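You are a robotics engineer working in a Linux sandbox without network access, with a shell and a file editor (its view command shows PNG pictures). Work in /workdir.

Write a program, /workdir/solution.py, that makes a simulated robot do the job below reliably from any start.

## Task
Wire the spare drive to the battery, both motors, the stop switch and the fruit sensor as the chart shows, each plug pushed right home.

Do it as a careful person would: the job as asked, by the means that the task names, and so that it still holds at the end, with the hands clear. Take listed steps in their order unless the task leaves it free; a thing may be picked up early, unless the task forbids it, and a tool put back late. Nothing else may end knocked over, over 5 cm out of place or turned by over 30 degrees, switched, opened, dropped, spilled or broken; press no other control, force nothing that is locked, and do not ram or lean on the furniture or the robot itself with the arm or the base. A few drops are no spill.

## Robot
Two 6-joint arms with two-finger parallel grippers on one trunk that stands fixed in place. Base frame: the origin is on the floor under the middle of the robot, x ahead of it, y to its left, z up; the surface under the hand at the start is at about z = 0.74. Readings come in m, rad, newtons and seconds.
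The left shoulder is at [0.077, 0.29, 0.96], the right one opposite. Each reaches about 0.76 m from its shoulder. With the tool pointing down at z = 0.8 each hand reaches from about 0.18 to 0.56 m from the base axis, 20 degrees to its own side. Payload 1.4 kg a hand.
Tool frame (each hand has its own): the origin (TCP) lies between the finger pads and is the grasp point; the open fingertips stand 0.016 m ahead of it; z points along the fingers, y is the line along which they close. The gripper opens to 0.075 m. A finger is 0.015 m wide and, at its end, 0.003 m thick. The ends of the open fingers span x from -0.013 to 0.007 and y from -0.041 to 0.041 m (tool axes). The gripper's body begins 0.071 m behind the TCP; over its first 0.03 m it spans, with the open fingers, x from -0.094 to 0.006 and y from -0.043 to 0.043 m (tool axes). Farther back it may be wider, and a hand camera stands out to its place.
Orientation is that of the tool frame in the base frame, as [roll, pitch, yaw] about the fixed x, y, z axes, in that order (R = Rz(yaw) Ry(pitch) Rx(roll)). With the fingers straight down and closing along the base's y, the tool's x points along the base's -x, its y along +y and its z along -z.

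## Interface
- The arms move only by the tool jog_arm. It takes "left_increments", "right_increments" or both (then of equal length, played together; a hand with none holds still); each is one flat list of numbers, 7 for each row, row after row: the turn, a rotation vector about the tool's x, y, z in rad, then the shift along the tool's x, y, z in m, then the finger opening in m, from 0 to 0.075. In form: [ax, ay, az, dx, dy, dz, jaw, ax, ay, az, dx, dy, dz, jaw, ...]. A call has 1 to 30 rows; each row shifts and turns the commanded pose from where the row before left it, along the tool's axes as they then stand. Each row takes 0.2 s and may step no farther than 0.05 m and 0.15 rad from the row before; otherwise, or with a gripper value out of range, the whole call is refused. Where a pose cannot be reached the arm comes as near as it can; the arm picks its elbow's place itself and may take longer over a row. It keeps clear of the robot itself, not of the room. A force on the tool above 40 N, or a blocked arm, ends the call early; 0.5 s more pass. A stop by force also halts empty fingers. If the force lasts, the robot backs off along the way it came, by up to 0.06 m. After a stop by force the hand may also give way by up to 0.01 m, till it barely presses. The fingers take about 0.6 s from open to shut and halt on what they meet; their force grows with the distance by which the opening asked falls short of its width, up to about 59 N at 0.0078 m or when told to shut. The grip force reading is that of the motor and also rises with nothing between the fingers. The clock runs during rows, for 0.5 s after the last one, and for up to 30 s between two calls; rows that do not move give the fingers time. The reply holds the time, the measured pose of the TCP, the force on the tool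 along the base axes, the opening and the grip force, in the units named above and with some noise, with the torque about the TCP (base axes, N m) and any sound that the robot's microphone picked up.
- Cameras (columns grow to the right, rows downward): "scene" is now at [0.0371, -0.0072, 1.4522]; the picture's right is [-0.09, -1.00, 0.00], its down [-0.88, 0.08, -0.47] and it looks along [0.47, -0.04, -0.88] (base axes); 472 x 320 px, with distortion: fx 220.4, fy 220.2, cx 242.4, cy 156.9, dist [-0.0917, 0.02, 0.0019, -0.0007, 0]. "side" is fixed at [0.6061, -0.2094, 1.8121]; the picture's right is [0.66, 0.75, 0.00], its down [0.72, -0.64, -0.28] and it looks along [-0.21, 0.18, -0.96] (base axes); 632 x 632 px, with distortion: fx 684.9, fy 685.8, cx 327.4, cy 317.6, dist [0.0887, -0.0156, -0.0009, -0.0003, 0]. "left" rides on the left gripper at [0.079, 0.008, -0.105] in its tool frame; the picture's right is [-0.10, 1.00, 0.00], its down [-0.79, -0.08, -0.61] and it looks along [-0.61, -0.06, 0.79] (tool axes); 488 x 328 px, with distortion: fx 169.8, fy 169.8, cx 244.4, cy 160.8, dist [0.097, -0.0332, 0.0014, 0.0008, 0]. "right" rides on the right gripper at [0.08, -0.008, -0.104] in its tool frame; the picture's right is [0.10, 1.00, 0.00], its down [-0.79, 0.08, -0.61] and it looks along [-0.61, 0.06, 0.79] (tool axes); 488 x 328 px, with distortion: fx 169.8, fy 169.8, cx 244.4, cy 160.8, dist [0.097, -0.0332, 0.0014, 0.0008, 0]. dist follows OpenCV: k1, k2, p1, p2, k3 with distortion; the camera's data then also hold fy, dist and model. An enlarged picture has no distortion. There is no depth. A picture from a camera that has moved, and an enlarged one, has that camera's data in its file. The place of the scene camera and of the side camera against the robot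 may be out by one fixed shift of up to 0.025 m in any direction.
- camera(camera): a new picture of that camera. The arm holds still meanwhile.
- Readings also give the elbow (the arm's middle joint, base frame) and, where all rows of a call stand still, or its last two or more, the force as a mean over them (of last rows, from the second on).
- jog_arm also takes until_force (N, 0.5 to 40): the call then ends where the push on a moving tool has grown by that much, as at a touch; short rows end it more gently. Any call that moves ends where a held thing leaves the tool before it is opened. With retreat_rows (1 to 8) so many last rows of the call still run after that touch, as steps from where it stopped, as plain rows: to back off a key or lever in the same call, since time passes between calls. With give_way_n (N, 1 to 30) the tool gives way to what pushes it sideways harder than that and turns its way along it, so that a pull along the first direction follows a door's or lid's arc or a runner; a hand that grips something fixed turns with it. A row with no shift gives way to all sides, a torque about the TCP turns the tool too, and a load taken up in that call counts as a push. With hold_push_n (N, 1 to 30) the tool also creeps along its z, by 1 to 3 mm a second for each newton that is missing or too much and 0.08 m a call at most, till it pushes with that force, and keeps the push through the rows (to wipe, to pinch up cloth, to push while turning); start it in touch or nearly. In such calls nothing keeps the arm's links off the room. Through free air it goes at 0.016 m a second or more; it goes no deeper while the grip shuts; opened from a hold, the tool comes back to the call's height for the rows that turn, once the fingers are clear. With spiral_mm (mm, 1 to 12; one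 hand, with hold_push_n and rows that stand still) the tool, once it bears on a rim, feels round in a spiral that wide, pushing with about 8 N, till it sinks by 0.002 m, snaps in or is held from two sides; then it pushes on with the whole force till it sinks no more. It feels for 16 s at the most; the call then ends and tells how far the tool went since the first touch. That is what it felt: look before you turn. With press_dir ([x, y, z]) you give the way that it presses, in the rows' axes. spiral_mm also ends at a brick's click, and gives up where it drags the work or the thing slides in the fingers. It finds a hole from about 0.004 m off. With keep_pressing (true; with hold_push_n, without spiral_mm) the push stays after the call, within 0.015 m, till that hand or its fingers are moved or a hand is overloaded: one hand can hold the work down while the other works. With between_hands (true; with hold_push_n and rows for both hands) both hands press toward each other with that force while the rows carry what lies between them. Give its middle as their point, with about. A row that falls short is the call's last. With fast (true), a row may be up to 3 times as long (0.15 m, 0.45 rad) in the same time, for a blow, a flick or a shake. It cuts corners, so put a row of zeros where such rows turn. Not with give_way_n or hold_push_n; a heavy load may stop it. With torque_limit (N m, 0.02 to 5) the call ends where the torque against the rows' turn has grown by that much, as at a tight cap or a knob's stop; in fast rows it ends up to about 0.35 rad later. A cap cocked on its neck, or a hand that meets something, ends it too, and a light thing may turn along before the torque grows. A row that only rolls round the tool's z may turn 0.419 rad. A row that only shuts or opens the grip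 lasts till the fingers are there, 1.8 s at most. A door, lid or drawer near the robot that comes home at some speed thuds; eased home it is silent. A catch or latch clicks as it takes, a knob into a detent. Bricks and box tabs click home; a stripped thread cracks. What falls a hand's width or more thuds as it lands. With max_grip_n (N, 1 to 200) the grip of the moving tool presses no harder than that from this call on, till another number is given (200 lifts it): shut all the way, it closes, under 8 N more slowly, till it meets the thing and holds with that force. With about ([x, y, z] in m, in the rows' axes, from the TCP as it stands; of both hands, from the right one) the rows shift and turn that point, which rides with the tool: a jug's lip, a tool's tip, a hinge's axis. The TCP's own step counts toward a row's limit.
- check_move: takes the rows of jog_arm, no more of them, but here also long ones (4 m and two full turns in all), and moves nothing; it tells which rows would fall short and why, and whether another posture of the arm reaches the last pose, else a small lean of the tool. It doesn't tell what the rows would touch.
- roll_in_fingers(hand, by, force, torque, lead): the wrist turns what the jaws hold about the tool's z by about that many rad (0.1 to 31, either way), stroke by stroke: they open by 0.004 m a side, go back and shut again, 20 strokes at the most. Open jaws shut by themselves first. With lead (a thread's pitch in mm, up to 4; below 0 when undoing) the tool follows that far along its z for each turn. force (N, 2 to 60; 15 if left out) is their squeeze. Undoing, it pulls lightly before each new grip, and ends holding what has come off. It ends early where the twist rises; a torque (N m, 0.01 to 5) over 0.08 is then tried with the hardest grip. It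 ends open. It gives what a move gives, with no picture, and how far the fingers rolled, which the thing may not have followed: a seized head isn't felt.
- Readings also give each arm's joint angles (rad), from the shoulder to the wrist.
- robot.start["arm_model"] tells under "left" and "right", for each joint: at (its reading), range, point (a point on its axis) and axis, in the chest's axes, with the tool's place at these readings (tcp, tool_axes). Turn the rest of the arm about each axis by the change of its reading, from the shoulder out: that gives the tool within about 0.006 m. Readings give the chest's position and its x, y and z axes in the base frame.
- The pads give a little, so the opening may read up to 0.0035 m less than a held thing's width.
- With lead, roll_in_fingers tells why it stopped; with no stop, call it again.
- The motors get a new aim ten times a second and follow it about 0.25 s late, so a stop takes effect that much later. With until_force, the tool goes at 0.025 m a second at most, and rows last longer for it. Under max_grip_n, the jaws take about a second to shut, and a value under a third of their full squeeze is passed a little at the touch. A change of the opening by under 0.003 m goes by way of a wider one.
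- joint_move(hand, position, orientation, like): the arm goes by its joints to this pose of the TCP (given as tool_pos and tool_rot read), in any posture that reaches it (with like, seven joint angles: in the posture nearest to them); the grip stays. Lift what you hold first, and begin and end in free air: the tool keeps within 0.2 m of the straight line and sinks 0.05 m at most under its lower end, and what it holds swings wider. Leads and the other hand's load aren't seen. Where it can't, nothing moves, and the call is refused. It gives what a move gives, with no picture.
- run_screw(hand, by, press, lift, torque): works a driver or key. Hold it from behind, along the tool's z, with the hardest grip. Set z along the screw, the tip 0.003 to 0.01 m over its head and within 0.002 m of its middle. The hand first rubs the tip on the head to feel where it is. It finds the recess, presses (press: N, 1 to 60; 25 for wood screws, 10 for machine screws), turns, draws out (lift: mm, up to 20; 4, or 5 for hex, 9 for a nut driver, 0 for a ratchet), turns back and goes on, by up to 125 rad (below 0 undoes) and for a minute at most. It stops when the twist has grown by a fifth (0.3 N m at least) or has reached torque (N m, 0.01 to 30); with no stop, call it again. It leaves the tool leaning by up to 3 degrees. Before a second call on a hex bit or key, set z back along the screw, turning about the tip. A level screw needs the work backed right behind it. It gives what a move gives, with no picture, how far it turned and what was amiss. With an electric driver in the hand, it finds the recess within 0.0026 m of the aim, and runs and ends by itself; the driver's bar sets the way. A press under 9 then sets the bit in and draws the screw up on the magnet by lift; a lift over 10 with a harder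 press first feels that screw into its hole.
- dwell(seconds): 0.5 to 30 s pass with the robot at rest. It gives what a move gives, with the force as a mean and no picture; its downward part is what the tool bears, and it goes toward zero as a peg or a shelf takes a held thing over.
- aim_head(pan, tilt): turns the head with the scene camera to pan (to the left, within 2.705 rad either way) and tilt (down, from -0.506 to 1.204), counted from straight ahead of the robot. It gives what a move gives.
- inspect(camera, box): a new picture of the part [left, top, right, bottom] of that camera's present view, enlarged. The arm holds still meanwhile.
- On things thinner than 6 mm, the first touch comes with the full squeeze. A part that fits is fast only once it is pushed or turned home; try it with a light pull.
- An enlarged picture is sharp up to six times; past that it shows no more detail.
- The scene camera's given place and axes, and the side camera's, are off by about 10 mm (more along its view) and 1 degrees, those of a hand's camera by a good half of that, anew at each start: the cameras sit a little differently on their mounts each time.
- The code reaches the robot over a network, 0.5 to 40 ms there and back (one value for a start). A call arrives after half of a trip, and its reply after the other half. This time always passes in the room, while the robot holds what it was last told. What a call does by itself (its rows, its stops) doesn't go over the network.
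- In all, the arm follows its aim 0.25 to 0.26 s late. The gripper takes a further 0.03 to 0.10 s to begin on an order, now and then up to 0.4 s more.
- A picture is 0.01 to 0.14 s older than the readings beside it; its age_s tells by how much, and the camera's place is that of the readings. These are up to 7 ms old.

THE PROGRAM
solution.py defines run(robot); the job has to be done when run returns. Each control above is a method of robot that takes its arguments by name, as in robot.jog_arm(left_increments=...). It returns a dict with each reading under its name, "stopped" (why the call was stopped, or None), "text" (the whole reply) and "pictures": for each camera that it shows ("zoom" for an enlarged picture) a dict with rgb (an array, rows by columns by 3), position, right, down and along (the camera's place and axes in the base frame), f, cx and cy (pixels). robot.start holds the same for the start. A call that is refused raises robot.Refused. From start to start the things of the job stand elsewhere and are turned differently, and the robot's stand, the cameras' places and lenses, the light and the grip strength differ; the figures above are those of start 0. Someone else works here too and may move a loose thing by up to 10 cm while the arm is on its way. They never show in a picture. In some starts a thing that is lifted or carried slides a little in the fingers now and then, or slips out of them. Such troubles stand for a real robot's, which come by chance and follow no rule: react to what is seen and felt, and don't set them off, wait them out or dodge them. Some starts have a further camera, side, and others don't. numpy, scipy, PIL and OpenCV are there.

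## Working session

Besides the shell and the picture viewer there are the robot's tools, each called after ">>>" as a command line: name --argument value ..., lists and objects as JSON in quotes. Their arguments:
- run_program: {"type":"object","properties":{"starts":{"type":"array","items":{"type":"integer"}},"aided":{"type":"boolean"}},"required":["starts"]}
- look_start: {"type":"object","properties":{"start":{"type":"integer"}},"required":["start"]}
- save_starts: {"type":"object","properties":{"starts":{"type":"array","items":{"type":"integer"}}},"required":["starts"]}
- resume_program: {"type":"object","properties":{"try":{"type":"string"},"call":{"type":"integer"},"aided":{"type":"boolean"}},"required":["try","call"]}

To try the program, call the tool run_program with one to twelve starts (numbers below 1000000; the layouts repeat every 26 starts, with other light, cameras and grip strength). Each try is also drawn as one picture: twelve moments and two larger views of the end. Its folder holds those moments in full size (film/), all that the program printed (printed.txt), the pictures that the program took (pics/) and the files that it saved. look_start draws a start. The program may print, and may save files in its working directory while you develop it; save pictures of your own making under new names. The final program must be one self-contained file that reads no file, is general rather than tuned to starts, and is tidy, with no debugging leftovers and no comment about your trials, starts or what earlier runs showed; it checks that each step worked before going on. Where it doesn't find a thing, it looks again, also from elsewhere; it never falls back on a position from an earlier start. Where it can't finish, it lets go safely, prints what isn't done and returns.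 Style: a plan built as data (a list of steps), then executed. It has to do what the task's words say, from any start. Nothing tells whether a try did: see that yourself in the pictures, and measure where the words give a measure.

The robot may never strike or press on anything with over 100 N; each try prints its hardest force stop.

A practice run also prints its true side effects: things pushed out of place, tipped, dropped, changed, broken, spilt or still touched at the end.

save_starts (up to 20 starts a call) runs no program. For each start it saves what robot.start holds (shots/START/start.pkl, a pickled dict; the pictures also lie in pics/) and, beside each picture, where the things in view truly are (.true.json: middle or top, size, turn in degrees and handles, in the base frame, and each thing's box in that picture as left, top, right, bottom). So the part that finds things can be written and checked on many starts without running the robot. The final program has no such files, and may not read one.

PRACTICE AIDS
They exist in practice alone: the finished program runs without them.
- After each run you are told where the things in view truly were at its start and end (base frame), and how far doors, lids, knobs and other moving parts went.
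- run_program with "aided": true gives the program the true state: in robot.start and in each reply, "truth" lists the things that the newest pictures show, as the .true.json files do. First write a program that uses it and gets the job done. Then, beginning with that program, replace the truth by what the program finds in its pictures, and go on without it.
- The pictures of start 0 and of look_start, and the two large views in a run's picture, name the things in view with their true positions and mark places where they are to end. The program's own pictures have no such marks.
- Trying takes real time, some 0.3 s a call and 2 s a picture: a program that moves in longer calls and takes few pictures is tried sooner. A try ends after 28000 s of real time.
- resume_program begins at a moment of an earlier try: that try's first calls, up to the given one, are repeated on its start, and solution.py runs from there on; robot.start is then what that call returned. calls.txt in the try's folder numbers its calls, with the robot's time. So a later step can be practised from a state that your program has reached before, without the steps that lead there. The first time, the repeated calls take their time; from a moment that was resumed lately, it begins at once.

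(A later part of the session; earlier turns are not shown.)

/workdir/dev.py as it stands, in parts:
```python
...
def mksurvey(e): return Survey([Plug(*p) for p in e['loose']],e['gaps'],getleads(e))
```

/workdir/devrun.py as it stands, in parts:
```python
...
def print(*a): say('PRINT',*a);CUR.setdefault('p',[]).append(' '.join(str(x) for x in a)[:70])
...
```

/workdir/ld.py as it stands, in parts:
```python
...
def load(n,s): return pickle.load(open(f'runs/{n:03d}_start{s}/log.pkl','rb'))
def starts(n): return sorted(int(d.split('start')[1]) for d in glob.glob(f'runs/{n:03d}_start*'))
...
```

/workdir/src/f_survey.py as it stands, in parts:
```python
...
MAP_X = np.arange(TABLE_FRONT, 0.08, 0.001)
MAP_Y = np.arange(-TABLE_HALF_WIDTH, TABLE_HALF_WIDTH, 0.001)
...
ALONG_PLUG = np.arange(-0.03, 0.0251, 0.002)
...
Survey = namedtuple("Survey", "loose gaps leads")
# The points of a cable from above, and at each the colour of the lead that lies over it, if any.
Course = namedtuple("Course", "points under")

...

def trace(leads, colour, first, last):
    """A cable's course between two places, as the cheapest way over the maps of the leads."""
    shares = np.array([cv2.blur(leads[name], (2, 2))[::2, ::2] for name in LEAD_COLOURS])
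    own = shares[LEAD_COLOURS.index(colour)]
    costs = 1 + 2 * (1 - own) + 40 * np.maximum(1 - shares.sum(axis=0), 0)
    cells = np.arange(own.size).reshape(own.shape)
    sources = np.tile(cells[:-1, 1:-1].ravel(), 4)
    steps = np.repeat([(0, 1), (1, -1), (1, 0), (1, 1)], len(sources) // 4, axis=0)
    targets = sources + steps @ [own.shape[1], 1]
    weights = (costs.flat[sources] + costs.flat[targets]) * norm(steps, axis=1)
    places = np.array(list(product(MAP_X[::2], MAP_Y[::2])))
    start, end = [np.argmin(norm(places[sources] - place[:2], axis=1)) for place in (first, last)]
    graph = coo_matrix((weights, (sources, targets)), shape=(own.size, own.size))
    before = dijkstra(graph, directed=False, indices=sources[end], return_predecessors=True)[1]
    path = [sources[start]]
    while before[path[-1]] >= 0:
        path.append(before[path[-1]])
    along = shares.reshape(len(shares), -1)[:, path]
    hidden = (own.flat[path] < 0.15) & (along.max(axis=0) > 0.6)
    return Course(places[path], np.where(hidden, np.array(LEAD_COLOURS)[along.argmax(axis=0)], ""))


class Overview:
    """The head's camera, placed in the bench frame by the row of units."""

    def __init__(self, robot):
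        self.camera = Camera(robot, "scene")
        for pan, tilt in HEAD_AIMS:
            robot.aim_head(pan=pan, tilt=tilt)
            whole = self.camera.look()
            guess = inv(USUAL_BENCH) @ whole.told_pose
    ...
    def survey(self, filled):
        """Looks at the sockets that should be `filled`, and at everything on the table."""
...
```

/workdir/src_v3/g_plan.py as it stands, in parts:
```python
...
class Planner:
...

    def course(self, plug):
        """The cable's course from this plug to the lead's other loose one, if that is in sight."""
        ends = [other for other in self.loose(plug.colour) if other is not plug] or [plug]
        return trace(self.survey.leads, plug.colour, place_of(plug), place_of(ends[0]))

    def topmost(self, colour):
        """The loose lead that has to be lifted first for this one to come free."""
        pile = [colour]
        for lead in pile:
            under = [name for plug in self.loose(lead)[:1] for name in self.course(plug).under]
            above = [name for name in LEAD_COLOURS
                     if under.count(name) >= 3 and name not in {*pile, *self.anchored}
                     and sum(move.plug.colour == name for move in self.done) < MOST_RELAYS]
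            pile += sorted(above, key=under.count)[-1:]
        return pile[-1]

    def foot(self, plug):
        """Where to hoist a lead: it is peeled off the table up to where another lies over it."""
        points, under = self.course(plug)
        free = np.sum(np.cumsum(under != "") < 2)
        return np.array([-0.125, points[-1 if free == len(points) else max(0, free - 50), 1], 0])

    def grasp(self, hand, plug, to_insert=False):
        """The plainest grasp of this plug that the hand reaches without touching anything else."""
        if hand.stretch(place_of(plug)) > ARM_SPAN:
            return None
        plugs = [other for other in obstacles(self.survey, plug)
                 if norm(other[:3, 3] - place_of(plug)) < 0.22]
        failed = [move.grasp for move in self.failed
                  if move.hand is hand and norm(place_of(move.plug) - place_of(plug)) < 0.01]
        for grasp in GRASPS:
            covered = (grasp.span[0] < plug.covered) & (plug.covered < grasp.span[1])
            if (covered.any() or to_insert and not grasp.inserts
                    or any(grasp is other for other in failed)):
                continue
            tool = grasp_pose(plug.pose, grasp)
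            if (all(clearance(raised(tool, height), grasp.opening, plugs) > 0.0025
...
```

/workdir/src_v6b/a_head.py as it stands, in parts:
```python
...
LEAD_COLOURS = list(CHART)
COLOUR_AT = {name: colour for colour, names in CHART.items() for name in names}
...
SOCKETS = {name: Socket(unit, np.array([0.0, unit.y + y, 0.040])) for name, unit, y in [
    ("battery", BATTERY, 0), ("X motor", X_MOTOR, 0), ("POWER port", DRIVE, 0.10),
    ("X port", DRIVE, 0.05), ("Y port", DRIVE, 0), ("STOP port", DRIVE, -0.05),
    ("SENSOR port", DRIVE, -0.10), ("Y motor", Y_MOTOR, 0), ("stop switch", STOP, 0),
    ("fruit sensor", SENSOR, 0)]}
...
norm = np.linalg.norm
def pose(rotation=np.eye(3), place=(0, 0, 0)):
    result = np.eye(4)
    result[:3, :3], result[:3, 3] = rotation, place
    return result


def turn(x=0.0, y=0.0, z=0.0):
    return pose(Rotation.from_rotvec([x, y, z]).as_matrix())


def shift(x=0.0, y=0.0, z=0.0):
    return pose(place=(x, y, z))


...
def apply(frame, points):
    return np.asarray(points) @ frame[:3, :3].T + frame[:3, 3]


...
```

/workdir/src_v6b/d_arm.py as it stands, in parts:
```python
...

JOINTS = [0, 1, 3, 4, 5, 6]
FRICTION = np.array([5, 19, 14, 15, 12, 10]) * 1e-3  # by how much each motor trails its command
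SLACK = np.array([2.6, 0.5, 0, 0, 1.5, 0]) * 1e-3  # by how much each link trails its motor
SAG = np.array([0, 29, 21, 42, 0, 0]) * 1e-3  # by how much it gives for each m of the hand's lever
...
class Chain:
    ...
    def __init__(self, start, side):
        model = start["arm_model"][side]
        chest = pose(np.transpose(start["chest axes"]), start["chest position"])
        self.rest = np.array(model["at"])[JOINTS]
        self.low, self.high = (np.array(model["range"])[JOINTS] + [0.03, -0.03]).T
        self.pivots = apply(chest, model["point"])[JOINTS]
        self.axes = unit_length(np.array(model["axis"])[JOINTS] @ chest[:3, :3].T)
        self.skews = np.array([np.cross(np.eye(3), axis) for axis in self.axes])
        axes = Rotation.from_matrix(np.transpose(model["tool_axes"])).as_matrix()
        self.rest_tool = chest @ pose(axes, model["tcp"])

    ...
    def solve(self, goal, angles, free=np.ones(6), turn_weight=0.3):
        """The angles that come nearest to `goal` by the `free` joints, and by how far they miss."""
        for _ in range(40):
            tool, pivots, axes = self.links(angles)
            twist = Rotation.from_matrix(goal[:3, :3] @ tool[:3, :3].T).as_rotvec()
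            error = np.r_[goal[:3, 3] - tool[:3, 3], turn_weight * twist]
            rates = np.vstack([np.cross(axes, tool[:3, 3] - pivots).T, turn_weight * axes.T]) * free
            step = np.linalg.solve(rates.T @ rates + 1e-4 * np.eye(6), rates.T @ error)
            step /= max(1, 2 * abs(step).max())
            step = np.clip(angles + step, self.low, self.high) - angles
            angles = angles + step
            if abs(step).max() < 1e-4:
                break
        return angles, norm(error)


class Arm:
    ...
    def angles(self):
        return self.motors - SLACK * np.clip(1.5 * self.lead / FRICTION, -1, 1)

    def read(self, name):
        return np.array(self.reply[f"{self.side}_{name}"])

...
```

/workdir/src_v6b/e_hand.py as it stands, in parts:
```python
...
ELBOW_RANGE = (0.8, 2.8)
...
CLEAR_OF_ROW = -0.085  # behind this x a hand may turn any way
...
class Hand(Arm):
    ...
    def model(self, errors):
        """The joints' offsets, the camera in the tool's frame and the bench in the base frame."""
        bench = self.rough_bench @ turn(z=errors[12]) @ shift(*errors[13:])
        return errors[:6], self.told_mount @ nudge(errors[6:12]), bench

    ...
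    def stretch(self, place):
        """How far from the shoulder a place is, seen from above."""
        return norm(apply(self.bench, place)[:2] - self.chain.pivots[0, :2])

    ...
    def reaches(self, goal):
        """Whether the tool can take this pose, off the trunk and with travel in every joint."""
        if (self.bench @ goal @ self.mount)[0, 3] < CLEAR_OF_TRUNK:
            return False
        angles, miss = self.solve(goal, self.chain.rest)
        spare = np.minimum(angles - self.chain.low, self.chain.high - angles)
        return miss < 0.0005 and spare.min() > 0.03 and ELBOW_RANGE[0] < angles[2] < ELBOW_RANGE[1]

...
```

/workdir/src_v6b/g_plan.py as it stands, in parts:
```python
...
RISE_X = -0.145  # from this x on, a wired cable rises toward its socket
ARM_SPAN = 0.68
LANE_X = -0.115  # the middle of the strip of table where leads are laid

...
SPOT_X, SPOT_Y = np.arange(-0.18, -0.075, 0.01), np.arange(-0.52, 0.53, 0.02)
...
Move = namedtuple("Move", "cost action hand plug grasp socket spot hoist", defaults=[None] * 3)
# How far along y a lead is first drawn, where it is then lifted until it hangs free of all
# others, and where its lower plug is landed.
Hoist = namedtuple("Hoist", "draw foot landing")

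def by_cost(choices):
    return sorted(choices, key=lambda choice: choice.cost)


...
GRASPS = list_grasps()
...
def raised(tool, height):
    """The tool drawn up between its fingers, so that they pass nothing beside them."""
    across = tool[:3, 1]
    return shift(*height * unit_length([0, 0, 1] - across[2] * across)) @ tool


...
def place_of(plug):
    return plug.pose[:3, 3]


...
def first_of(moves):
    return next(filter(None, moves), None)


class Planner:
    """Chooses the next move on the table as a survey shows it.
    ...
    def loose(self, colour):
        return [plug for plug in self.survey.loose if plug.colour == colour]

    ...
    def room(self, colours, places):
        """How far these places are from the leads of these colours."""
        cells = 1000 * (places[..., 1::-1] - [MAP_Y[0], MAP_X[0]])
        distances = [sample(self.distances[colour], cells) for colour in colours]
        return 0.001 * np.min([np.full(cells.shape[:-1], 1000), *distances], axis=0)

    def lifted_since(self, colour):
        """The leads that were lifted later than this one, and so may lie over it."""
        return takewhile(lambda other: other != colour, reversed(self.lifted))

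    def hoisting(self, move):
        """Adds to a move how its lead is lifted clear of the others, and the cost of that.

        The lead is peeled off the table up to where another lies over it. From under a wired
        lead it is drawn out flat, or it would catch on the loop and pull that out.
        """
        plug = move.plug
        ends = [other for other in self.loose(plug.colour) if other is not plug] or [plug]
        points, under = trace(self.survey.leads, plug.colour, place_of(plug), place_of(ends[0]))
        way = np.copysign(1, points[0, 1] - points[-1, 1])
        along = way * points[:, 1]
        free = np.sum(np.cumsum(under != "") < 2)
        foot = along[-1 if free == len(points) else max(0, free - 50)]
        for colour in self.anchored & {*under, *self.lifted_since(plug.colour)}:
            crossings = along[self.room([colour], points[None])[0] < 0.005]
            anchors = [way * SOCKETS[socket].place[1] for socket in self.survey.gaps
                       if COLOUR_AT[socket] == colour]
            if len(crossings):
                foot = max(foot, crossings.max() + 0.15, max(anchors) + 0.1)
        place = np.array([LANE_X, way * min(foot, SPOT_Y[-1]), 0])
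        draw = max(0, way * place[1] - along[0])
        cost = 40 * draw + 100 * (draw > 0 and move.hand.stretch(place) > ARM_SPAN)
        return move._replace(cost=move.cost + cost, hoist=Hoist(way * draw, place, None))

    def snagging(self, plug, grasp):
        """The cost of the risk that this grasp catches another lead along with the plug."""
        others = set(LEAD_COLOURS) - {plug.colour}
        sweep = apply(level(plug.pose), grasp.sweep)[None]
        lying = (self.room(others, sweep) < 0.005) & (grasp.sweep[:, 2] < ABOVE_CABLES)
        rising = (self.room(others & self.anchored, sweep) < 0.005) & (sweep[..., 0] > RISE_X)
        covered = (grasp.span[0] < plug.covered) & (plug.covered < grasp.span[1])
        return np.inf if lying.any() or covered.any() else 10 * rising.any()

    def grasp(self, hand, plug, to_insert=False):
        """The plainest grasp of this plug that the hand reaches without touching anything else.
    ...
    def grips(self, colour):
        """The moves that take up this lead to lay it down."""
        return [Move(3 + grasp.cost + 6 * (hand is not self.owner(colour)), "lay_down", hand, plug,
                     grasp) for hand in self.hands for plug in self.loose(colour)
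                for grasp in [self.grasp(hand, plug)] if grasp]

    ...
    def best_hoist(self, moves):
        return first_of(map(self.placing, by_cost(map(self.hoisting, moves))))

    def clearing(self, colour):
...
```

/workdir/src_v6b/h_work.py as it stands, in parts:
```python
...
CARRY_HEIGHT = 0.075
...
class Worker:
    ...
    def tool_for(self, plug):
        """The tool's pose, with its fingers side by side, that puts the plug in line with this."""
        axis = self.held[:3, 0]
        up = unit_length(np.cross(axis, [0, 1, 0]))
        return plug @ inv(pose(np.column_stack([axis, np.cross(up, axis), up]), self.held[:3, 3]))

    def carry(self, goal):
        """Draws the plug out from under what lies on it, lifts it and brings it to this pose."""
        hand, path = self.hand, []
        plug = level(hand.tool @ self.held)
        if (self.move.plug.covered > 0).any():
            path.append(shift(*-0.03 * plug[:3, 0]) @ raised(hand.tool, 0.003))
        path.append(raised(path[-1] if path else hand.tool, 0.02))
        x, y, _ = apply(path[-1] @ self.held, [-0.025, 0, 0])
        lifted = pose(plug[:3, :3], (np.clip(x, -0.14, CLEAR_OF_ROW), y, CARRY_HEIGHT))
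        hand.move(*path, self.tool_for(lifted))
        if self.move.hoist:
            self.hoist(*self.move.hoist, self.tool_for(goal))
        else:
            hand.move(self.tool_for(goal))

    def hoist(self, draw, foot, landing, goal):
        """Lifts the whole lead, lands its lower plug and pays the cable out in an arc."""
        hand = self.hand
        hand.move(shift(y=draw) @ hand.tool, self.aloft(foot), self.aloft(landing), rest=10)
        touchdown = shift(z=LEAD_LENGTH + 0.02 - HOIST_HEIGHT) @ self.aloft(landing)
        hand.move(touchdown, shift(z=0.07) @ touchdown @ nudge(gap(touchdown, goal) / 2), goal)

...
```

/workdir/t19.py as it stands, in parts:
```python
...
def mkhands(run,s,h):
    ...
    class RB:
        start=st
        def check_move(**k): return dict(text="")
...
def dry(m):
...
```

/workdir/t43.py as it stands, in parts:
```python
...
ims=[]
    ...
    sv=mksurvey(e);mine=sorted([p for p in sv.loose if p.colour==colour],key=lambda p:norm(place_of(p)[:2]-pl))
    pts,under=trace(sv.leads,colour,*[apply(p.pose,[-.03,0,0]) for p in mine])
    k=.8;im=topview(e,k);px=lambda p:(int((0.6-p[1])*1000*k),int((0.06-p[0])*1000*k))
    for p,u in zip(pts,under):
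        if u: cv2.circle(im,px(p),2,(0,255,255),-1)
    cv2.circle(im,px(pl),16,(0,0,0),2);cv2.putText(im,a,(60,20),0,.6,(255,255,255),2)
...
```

View /workdir/v/a.png

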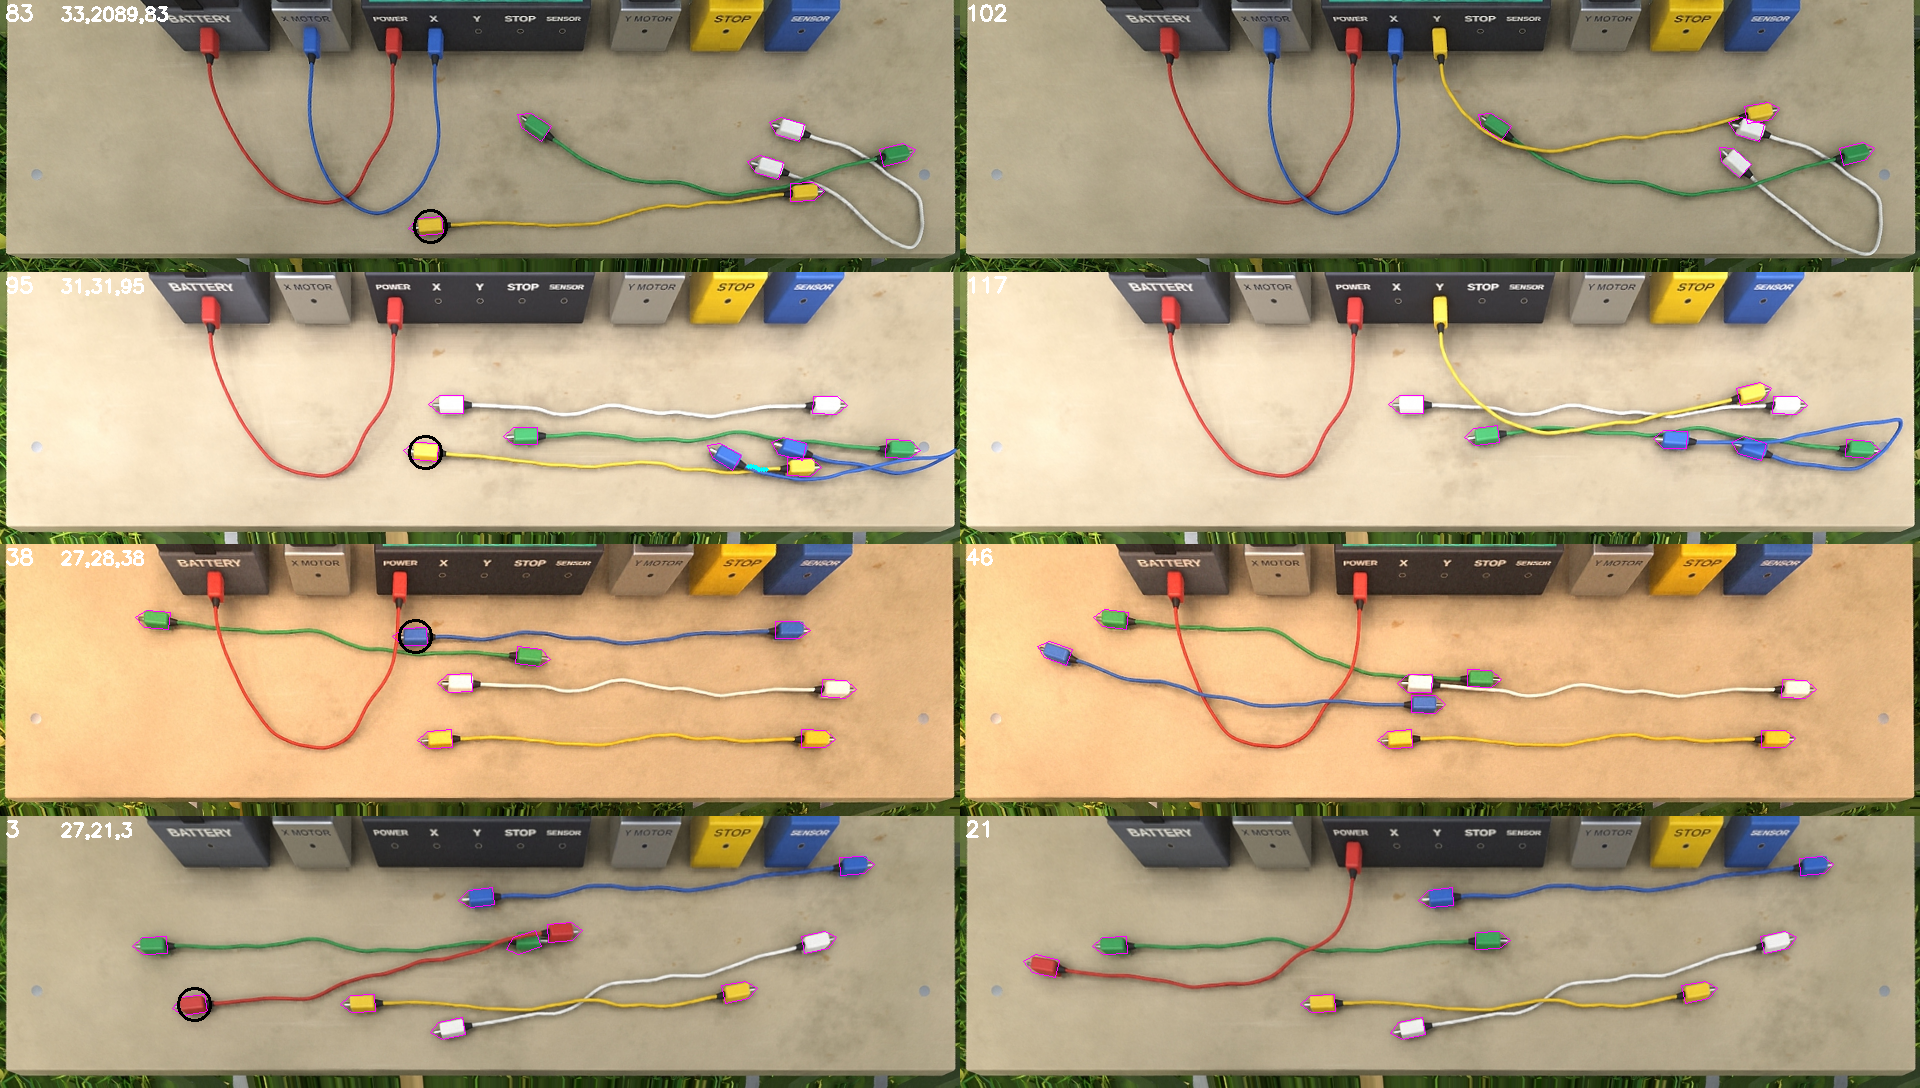

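```bash
cd /workdir && python - <<'E'
import re
def sub(f,a,b):
    s=open(f).read();assert s.count(a)==1,(f,a,s.count(a));open(f,'w').write(s.replace(a,b))
f='src/f_survey.py'
sub(f,'''# The points of a cable from above, and at each the colour of the lead that lies over it, if any.
Course = namedtuple("Course", "points under")''','''# A cable's points from above, how far along it each is, and the lead that lies over it, if any.
Course = namedtuple("Course", "points run under")''')
sub(f,'costs = 1 + 2 * (1 - own) + 40 * np.maximum(1 - shares.sum(axis=0), 0)','costs = 1 + 8 * (1 - own) + 100 * np.maximum(1 - shares.sum(axis=0), 0) ** 2')
sub(f,'''    return Course(places[path], np.where(hidden, np.array(LEAD_COLOURS)[along.argmax(axis=0)], ""))''',
'''    hidden &= np.cumsum(hidden) > 1
    run = np.r_[0, np.cumsum(norm(np.diff(places[path], axis=0), axis=1))]
    under = np.where(hidden, np.array(LEAD_COLOURS)[along.argmax(axis=0)], "")
    return Course(places[path], run, under)''')
f='src/g_plan.py'
s=open(f).read()
a=s.index('    def hoisting(self, move):');b=s.index('    def snagging')
s=s[:a]+'''    def course(self, plug):
        """The course of the cable from this plug on."""
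        ends = [other for other in self.loose(plug.colour) if other is not plug] or [plug]
        boots = [apply(end.pose, [ALONG_PLUG[0], 0, 0]) for end in (plug, ends[0])]
        course = trace(self.survey.leads, plug.colour, *boots)
        if np.sum(plug.covered < -0.01) > 1:
            course.under[0] = min(set(LEAD_COLOURS) - {plug.colour},
                                  key=lambda other: self.room([other], boots[0][None, None]).min())
        return course

    def hoisting(self, move):
        """Adds to a move how its lead is lifted clear of the others, and the cost of that.

        The lead is peeled off the table up to where another lies over it. From under a wired
        lead it is drawn out flat, or it would catch on the loop and pull that out.
        """
        plug = move.plug
        points, run, under = self.course(plug)
        way = np.copysign(1, place_of(plug)[1] - points[:, 1].mean())
        along = way * points[:, 1]
        peeled = min(run[under != ""], default=np.inf) - DRAGGED_WITHIN
        foot = np.interp(peeled, run, along) + max(-peeled, 0)
        for colour in self.anchored & {*under, *self.lifted_since(plug.colour)}:
            crossings = along[self.room([colour], points[None])[0] < 0.005]
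            anchors = [way * SOCKETS[socket].place[1] for socket in self.survey.gaps
                       if COLOUR_AT[socket] == colour]
            if len(crossings):
                foot = max(foot, crossings.max() + 0.15, max(anchors) + 0.1)
        place = np.array([LANE_X, way * min(foot, SPOT_Y[-1]), 0])
        draw = max(0, way * (place[1] - place_of(plug)[1]))
        drags = set(under[run < DRAGGED_WITHIN]) - self.anchored - {""}
        cost = 40 * draw + 100 * (draw > 0 and move.hand.stretch(place) > ARM_SPAN)
        return move._replace(cost=move.cost + cost + 15 * len(drags),
                             hoist=Hoist(way * draw, place, drags))

'''+s[b:]
open(f,'w').write(s)
sub(f,'''# How far along y a lead is first drawn, where it is then lifted until it hangs free of all
# others, and where its lower plug is landed.
Hoist = namedtuple("Hoist", "draw foot landing")''','''# How far along y a lead is first drawn, where it is then lifted until it hangs free, the loose
# leads that it may drag along, and where its lower plug is landed.
Hoist = namedtuple("Hoist", "draw foot drags landing", defaults=[None])''')
sub(f,'''ARM_SPAN = 0.68
''','''DRAGGED_WITHIN = 0.12  # what lies on a cable this near to where it is lifted goes up with it
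ARM_SPAN = 0.68
''')
sub(f,'''        return first_of(map(self.placing, by_cost(map(self.hoisting, moves))))
''','''        """The best of these moves, unless it is better first to take away a lead on top."""
        moves = [self.hoisting(move) for move in moves]
        for colour in sorted(set().union(*[move.hoist.drags for move in moves])):
            detour = 4 * (1 + self.lifted.count(colour))
            moves += [self.hoisting(move._replace(cost=move.cost + detour))
                      for move in self.grips(colour)]
        return first_of(map(self.placing, by_cost(moves)))
''')
f='src/h_work.py'
sub(f,'''        x, y, _ = apply(path[-1] @ self.held, [-0.025, 0, 0])
        lifted = pose(plug[:3, :3], (np.clip(x, -0.14, CLEAR_OF_ROW), y, CARRY_HEIGHT))
        hand.move(*path, self.tool_for(lifted))
        if self.move.hoist:
            self.hoist(*self.move.hoist, self.tool_for(goal))
''','''        x, _, z = apply(path[-1] @ self.held, [-0.025, 0, 0])
        hand.move(*path, shift(np.clip(x, -0.14, CLEAR_OF_ROW) - x, 0, CARRY_HEIGHT - z) @ path[-1])
        if self.move.hoist:
            self.hoist(self.tool_for(goal))
''')
sub(f,'''    def hoist(self, draw, foot, landing, goal):
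        """Lifts the whole lead, lands its lower plug and pays the cable out in an arc."""
        hand = self.hand
''','''    def hoist(self, goal):
        """Lifts the whole lead, lands its lower plug and pays the cable out in an arc."""
        hand, (draw, foot, _, landing) = self.hand, self.move.hoist
''')
f='src/d_arm.py'
sub(f,'''        self.low, self.high = (np.array(model["range"])[JOINTS] + [0.03, -0.03]).T
''','''        self.low, self.high = (np.array(model["range"])[JOINTS] + [0.03, -0.03]).T
        self.low[ELBOW] = STRAIGHTEST_ELBOW
''')
sub(f,'''JOINTS = [0, 1, 3, 4, 5, 6]
''','''JOINTS = [0, 1, 3, 4, 5, 6]
ELBOW, STRAIGHTEST_ELBOW = 2, 0.55
''')
sub(f,'''            step = np.linalg.solve(rates.T''','''            rates *= np.where(error @ rates > 0, self.high - angles, angles - self.low) > 1e-6
            step = np.linalg.solve(rates.T''')
f='src/e_hand.py'
sub(f,'''        return miss < 0.0005 and spare.min() > 0.03 and ELBOW_RANGE[0] < angles[2] < ELBOW_RANGE[1]''',
'''        bent = ELBOW_RANGE[0] < angles[ELBOW] < ELBOW_RANGE[1]
        return miss < 0.0005 and spare.min() > 0.03 and bent''')
E
grep -n "plug = level" src/h_work.py
```

```text
62:        plug = level(hand.tool @ self.held)
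102:            plug = level(hand.tool @ self.held)
```

```bash
cd /workdir && python - <<'E'
def sub(f,a,b):
    s=open(f).read();assert s.count(a)==1,(f,a,s.count(a));open(f,'w').write(s.replace(a,b))
f='src/h_work.py'
s=open(f).read()
a=s.index('        hand, path = self.hand, []');b=s.index('        if self.move.hoist:')
s=s[:a]+'''        hand, path = self.hand, []
        if (self.move.plug.covered > 0).any():
            path.append(shift(*-0.03 * (hand.tool @ self.held)[:3, 0]) @ raised(hand.tool, 0.003))
        path.append(raised(path[-1] if path else hand.tool, 0.02))
        middle, (x, y, _) = apply(path[-1] @ self.held, [(0, 0, 0), (-0.025, 0, 0)])
        lift = [np.clip(x, -0.14, CLEAR_OF_ROW), y, CARRY_HEIGHT] - middle
        hand.move(*path, shift(*lift) @ path[-1])
'''+s[b:]
open(f,'w').write(s)
E
sed -n 55,85p src/h_work.py
cat > t46.py <<'E'
# old vs new solver on random poses; planner replay with dry runs
from t19 import *
import re
old={};exec(''.join(open(f).read() for f in sorted(glob.glob('/workdir/src_v6/[a-h]_*.py'))),old)
L=load(33,2096);h=[e for e in L if e['k']=='hands'][0];hs=mkhands(33,2096,h);st=hs[0].robot.start
rng=np.random.default_rng(0);cnt=np.zeros((2,2),int)
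for hand in hs:
    o=old['Hand'](hand.robot,hand.side);o.offsets,o.mount,o.bench=hand.offsets,hand.mount,hand.bench
    for i in range(1500):
        g=shift(rng.uniform(-.25,-.03),rng.uniform(-.3,.55)*hand.sign,.008)@turn(z=rng.uniform(-np.pi,np.pi))@GRASPS[rng.integers(len(GRASPS))].tool
        cnt[int(o.reaches(g)),int(hand.reaches(g))]+=1
print(cnt)
E
python t46.py
```

```text
        axis = self.held[:3, 0]
        up = unit_length(np.cross(axis, [0, 1, 0]))
        return plug @ inv(pose(np.column_stack([axis, np.cross(up, axis), up]), self.held[:3, 3]))

    def carry(self, goal):
        """Draws the plug out from under what lies on it, lifts it and brings it to this pose."""
        hand, path = self.hand, []
        if (self.move.plug.covered > 0).any():
            path.append(shift(*-0.03 * (hand.tool @ self.held)[:3, 0]) @ raised(hand.tool, 0.003))
        path.append(raised(path[-1] if path else hand.tool, 0.02))
        middle, (x, y, _) = apply(path[-1] @ self.held, [(0, 0, 0), (-0.025, 0, 0)])
        lift = [np.clip(x, -0.14, CLEAR_OF_ROW), y, CARRY_HEIGHT] - middle
        hand.move(*path, shift(*lift) @ path[-1])
        if self.move.hoist:
            self.hoist(self.tool_for(goal))
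        else:
            hand.move(self.tool_for(goal))

    def hoist(self, goal):
        """Lifts the whole lead, lands its lower plug and pays the cable out in an arc."""
        hand, (draw, foot, _, landing) = self.hand, self.move.hoist
        hand.move(shift(y=draw) @ hand.tool, self.aloft(foot), self.aloft(landing), rest=10)
        touchdown = shift(z=LEAD_LENGTH + 0.02 - HOIST_HEIGHT) @ self.aloft(landing)
        hand.move(touchdown, shift(z=0.07) @ touchdown @ nudge(gap(touchdown, goal) / 2), goal)

    def aloft(self, place):
        """The tool's pose at which the lead hangs free over this place."""
        tool = self.hand.aloft(place)
        return shift(*(tool[:3, 3] - apply(tool @ self.held, [-0.09, 0, 0]))[:2]) @ tool

    def set_down(self, spot):
[[1816    0]
 [   0 1184]]
```

```bash
cd /workdir && cat > t47.py <<'E'
from t19 import *
import re
old={};exec(''.join(open(f).read() for f in sorted(glob.glob('/workdir/src_v6/[a-h]_*.py'))),old)
n=0;worst=[]
def sm2(m): return m and '%s %s %s y%d g%.1f %s'%(m.action,m.hand.side,m.plug.colour,m.plug.pose[1,3]*1e3,m.grasp.cost,m.hoist and (np.r_[m.hoist.draw,m.hoist.foot[1]]*1e3).round().astype(int))
for run in map(int,sys.argv[1:]):
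  for s in starts(run):
    L=load(run,s);h=[e for e in L if e['k']=='hands'][0];hs=mkhands(run,s,h)
    T=open('runs/%03d_start%d/log.txt'%(run,s)).read().split('\n');lifted=[]
    for e in [e for e in L if e['k']=='survey']:
        mv=[t for t in T[e['n']:e['n']+2] if 'MOVE' in t]
        if not mv: continue
        w=mv[0].split();action,side,colour=w[4:7];sv=mksurvey(e)
        P=Planner(hs,sv,list(lifted),[]);O=old['Planner'](hs,sv,list(lifted),[]);lifted.append(colour)
        if mv[0].endswith('None'): continue
        n+=1;f='wiring' if action=='insert' or colour in('blue','red') else 'fetching'
        m=getattr(P,f)(colour);o=getattr(O,f)(colour)
        if (m is None)!=(o is None) or m and (m.plug is not o.plug or m.hand is not o.hand or abs(m.hoist.foot[1]-o.hoist.foot[1])>.035 or m.hoist.drags):
            print(run,s,e['n'],sm2(o),'=>',sm2(m),m and m.hoist.drags or '')
        if m:
            d=dry(m);v=np.array([[float(x) for x in re.findall(r'[\d.]+',t)] for t in d]).max(axis=0)
            if v[0]>12 or v[2]>.35: print('    dry',run,s,e['n'],sm2(m),d)
print(n)
E
(python t47.py 33 31 > o1.txt 2>&1 &) ; python t47.py 26 27 > o2.txt 2>&1; sleep 20; cat o1.txt o2.txt
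```

```text
33 2089 75 lay_down right green y-149 g3.7 [   0 -150] => lay_down right white y-401 g0.0 [ 0 14] 
33 2089 83 insert right yellow y61 g0.0 [   0 -284] => insert right yellow y61 g0.0 [   0 -374] 
33 2089 128 insert right white y-370 g1.5 [   0 -384] => lay_down right green y-515 g1.5 [   0 -328] 
33 2094 38 insert left blue y175 g3.9 [  0 158] => lay_down right green y-153 g2.5 [0 0] 
33 2094 46 insert left blue y171 g2.7 [  0 156] => lay_down right green y-152 g2.5 [ 0 -8] 
33 2094 81 lay_down right green y-143 g5.0 [   0 -144] => lay_down right green y-143 g5.0 [   0 -100] 
33 2095 73 lay_down left green y425 g1.0 [ 72 498] => lay_down right white y-390 g4.6 [ 0 42] 
33 2095 188 lay_down right green y-459 g4.0 [   0 -448] => insert right green y-421 g1.5 [ -27 -448] 
33 2096 73 lay_down right blue y-254 g1.5 [   0 -254] => lay_down right blue y-254 g1.5 [  0 -95] 
33 2096 103 lay_down right blue y-243 g1.5 [   0 -244] => lay_down right blue y-243 g1.5 [  0 -85] 
33 2096 173 insert right yellow y-436 g0.0 [ -84 -520] => insert right yellow y-436 g0.0 [0 0] 
31 24 42 lay_down right blue y-342 g0.0 [  0 -50] => lay_down right blue y-342 g0.0 [ 0 92] 
31 28 92 insert right yellow y-397 g0.0 [-122 -520] => insert right yellow y-397 g0.0 [ 0 40] 
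31 31 198 insert right green y-486 g1.5 [   0 -486] => insert right green y-22 g1.5 [122 100] 
31 31 244 lay_down right blue y-391 g1.5 [-110 -502] => lay_down right blue y-391 g1.5 [392   0] 
31 1014 3 insert left red y358 g0.0 [ 0 40] => insert left red y358 g0.0 [  0 -78] 
31 1015 38 lay_down right blue y-327 g1.5 [  0 -38] => lay_down right blue y-327 g1.5 [  0 108] 
31 1020 38 lay_down right blue y-299 g0.0 [  0 -16] => lay_down left blue y159 g1.9 [ 90 250] 
31 1022 91 insert right yellow y-445 g0.0 [ -74 -520] => insert right yellow y-445 g0.0 [   0 -185] 
104
26 9 75 lay_down right green y-149 g3.7 [   0 -150] => lay_down right white y-401 g0.0 [ 0 14] 
26 9 91 insert right yellow y-402 g0.0 [   0 -402] => insert right yellow y61 g0.0 [   0 -188] 
26 9 128 insert right white y-371 g0.0 [   0 -372] => insert right white y-200 g11.5 [   0 -408] 
26 12 39 lay_down right blue y-347 g0.0 [  0 -44] => lay_down right blue y-347 g0.0 [ 0 88] 
26 13 122 insert right white y-342 g0.0 [ -12 -354] => lay_down right green y-470 g0.0 [   0 -354] 
26 14 38 insert left blue y175 g2.2 [  0 156] => lay_down right green y-152 g2.5 [0 0] 
26 15 73 lay_down right green y-40 g4.9 [-56 -96] => lay_down right white y-390 g0.8 [ 0 42] 
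26 17 77 lay_down left green y-76 g1.5 [ -34 -110] => lay_down right white y-361 g0.0 [   0 -155] 
26 18 3 insert left red y295 g0.8 [  0 -44] => insert left red y295 g0.8 [   0 -136] 
26 18 38 lay_down right blue y-356 g1.2 [  0 -44] => lay_down right blue y-356 g1.2 [ 0 78] 
26 19 3 insert left red y356 g0.8 [ 0 10] => insert left red y356 g0.8 [  0 -80] 
27 21 46 insert left blue y481 g0.8 [  0 150] => insert left blue y481 g0.8 [ 0 52] 
27 21 156 insert right white y-415 g1.5 [   0 -416] => insert right white y-415 g1.5 [   0 -330] 
27 22 3 insert left red y407 g0.0 [ 0 60] => insert left red y407 g0.0 [  0 -28] 
27 24 41 lay_down right blue y-342 g0.0 [  0 -52] => lay_down right blue y-342 g0.0 [ 0 92] 
27 24 151 insert right yellow y-388 g0.0 [  0 -96] => insert right yellow y-388 g0.0 [ 0 46] 
27 25 77 lay_down left green y-62 g1.5 [ -2 -64] => lay_down right yellow y-370 g0.0 [   0 -169] 
27 25 129 insert right white y-359 g1.9 [   0 -358] => lay_down right green y-466 g0.0 [   0 -362] 
27 26 3 insert left red y358 g0.0 [ 0 32] => insert left red y358 g0.0 [  0 -78] 
27 28 82 lay_down right green y-49 g2.5 [ -58 -108] => lay_down right white y-442 g0.0 [ 0 -4] 
27 28 90 insert right yellow y-417 g0.0 [  -8 -426] => lay_down right white y-566 g2.5 [   0 -520] 
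27 28 149 insert right white y-524 g0.0 [   0 -348] => insert right white y-524 g0.0 [   0 -198] 
142
```

```bash
cd /workdir && python - <<'E'
def sub(f,a,b):
    s=open(f).read();assert s.count(a)==1,(f,a,s.count(a));open(f,'w').write(s.replace(a,b))
f='src/f_survey.py'
s=open(f).read()
a=s.index('def trace(');b=s.index('class Overview')
s=s[:a]+'''def trace(leads, first, last):
    """A cable's course between two plugs, as the cheapest way over the maps of the leads."""
    shares = np.array([cv2.blur(leads[name], (2, 2))[::2, ::2] for name in LEAD_COLOURS])
    own = shares[LEAD_COLOURS.index(first.colour)]
    costs = 1 + 8 * (1 - own) + 100 * np.maximum(1 - shares.sum(axis=0), 0) ** 2
    cells = np.arange(own.size).reshape(own.shape)
    sources = np.tile(cells[:-1, 1:-1].ravel(), 4)
    steps = np.repeat([(0, 1), (1, -1), (1, 0), (1, 1)], len(sources) // 4, axis=0)
    targets = sources + steps @ [own.shape[1], 1]
    weights = (costs.flat[sources] + costs.flat[targets]) * norm(steps, axis=1)
    graph = coo_matrix((weights, (sources, targets)), shape=(own.size, own.size))
    places = np.array(list(product(MAP_X[::2], MAP_Y[::2])))
    rear = np.outer(ALONG_PLUG[ALONG_PLUG < 0], [1, 0, 0])
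    start, end = [cdist(apply(plug.pose, rear)[:, :2], places).argmin(axis=1)
                  for plug in (first, last)]
    before = dijkstra(graph, directed=False, indices=end[0], return_predecessors=True)[1]
    path = list(start[::-1])
    while before[path[-1]] >= 0:
        path.append(before[path[-1]])
    path.extend(end[1:])
    along = shares.reshape(len(shares), -1)[:, path]
    hidden = (own.flat[path] < 0.15) & (along.max(axis=0) > 0.6)
    hidden &= np.cumsum(hidden) > 1
    run = np.r_[0, np.cumsum(norm(np.diff(places[path], axis=0), axis=1))]
    under = np.where(hidden, np.array(LEAD_COLOURS)[along.argmax(axis=0)], "")
    return Course(places[path], run, under)


'''+s[b:]
open(f,'w').write(s)
f='src/g_plan.py'
s=open(f).read()
a=s.index('    def course(');b=s.index('    def hoisting')
s=s[:a]+s[b:]
open(f,'w').write(s)
sub(f,'''        points, run, under = self.course(plug)
''','''        ends = [other for other in self.loose(plug.colour) if other is not plug] or [plug]
        points, run, under = trace(self.survey.leads, plug, ends[0])
''')
sub(f,'''np.copysign(1, place_of(plug)[1] - points[:, 1].mean())''','''np.copysign(1, points[0, 1] - points[:, 1].mean())''')
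sub(f,'''        draw = max(0, way * (place[1] - place_of(plug)[1]))
''','''        draw = max(0, way * place[1] - along[0])
''')
sub(f,'DRAGGED_WITHIN = 0.12 ','DRAGGED_WITHIN = 0.13 ')
E
(python t47.py 33 31 > o1.txt 2>&1 &) ; python t47.py 26 27 > o2.txt 2>&1; sleep 10; cat o1.txt o2.txt
```

```text
33 2089 75 lay_down right green y-149 g3.7 [   0 -150] => lay_down right white y-401 g0.0 [ 0 36] 
33 2089 83 insert right yellow y61 g0.0 [   0 -284] => insert right yellow y61 g0.0 [   0 -400] 
33 2089 128 insert right white y-370 g1.5 [   0 -384] => lay_down right green y-515 g1.5 [   0 -328] 
33 2094 38 insert left blue y175 g3.9 [  0 158] => lay_down right green y-153 g2.5 [0 0] 
33 2094 81 lay_down right green y-143 g5.0 [   0 -144] => lay_down right green y-143 g5.0 [   0 -100] 
33 2095 73 lay_down left green y425 g1.0 [ 72 498] => lay_down right white y-390 g4.6 [  0 -94] 
33 2095 188 lay_down right green y-459 g4.0 [   0 -448] => insert right green y-421 g1.5 [ -28 -448] 
33 2096 73 lay_down right blue y-254 g1.5 [   0 -254] => lay_down right blue y-254 g1.5 [   0 -105] 
33 2096 103 lay_down right blue y-243 g1.5 [   0 -244] => lay_down right blue y-243 g1.5 [  0 -95] 
31 31 198 insert right green y-486 g1.5 [   0 -486] => insert right green y-22 g1.5 [134 110] 
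31 31 244 lay_down right blue y-391 g1.5 [-110 -502] => lay_down right blue y-391 g1.5 [394   0] 
31 1014 3 insert left red y358 g0.0 [ 0 40] => insert left red y358 g0.0 [   0 -106] 
104
26 9 75 lay_down right green y-149 g3.7 [   0 -150] => lay_down right white y-401 g0.0 [ 0 34] 
26 9 91 insert right yellow y-402 g0.0 [   0 -402] => insert right yellow y61 g0.0 [   0 -179] 
26 9 128 insert right white y-371 g0.0 [   0 -372] => insert right white y-200 g11.5 [   0 -404] 
26 13 122 insert right white y-342 g0.0 [ -12 -354] => lay_down right green y-470 g0.0 [   0 -354] 
26 14 38 insert left blue y175 g2.2 [  0 156] => lay_down right green y-152 g2.5 [0 0] 
26 15 73 lay_down right green y-40 g4.9 [-56 -96] => lay_down right white y-390 g0.8 [  0 -96] 
26 18 3 insert left red y295 g0.8 [  0 -44] => insert left red y295 g0.8 [   0 -162] 
26 19 3 insert left red y356 g0.8 [ 0 10] => insert left red y356 g0.8 [   0 -106] 
27 21 46 insert left blue y481 g0.8 [  0 150] => insert left blue y481 g0.8 [ 0 24] 
27 21 156 insert right white y-415 g1.5 [   0 -416] => insert right white y-415 g1.5 [   0 -330] 
27 25 129 insert right white y-359 g1.9 [   0 -358] => lay_down right green y-466 g0.0 [   0 -362] 
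27 26 3 insert left red y358 g0.0 [ 0 32] => insert left red y358 g0.0 [   0 -106] 
27 28 82 lay_down right green y-49 g2.5 [ -58 -108] => lay_down right white y-442 g0.0 [ 0 24] 
27 28 90 insert right yellow y-417 g0.0 [  -8 -426] => lay_down right white y-566 g2.5 [   0 -520] 
27 28 149 insert right white y-524 g0.0 [   0 -348] => insert right white y-524 g0.0 [   0 -178] 
142
```

```bash
cd /workdir && sed -i 's/pts,under=trace(sv.leads,colour,\*\[apply(p.pose,\[-.03,0,0\]) for p in mine\])/pts,_,under=trace(sv.leads,*mine)/; s/if u: cv2.circle(im,px(p),2,(0,255,255),-1)/cv2.circle(im,px(p),2 if u else 0,(0,255,255) if u else (0,0,0),-1)/' t43.py && python t43.py 31,1014,3 27,21,46 31,31,244 26,9,128 33,2094,81
```

```text
31,1014,3 3 MOVE call 97 insert left red [   1  -11   89 -191  358    8] cov [] grasp 0.0 -> POWER port [ -90 -120  100] [   0   40 -120  520]
27,21,46 46 MOVE call 193 insert left blue [  -9  -11   86 -150  481    8] cov [14] grasp 0.8 -> X port [ -90 -130   80] [   0  150 -100  480]
31,31,244 244 MOVE call 665 lay_down right blue [  -1  -15   98 -162 -392    8] cov [] grasp 1.5 -> None [  45 -140   20] [-110 -502 -150 -511]
26,9,128 128 MOVE call 389 insert right white [   2   -3   28  -36 -372    7] cov [] grasp 0.0 -> STOP port [  90 -130  -60] [   0 -372 -140 -480]
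33,2094,81 81 MOVE call 308 lay_down right green [   8   -6 -110 -127 -144    8] cov [-24] grasp 5.0 -> None [ -90 -170 -460] [   0 -144 -150   70]
```

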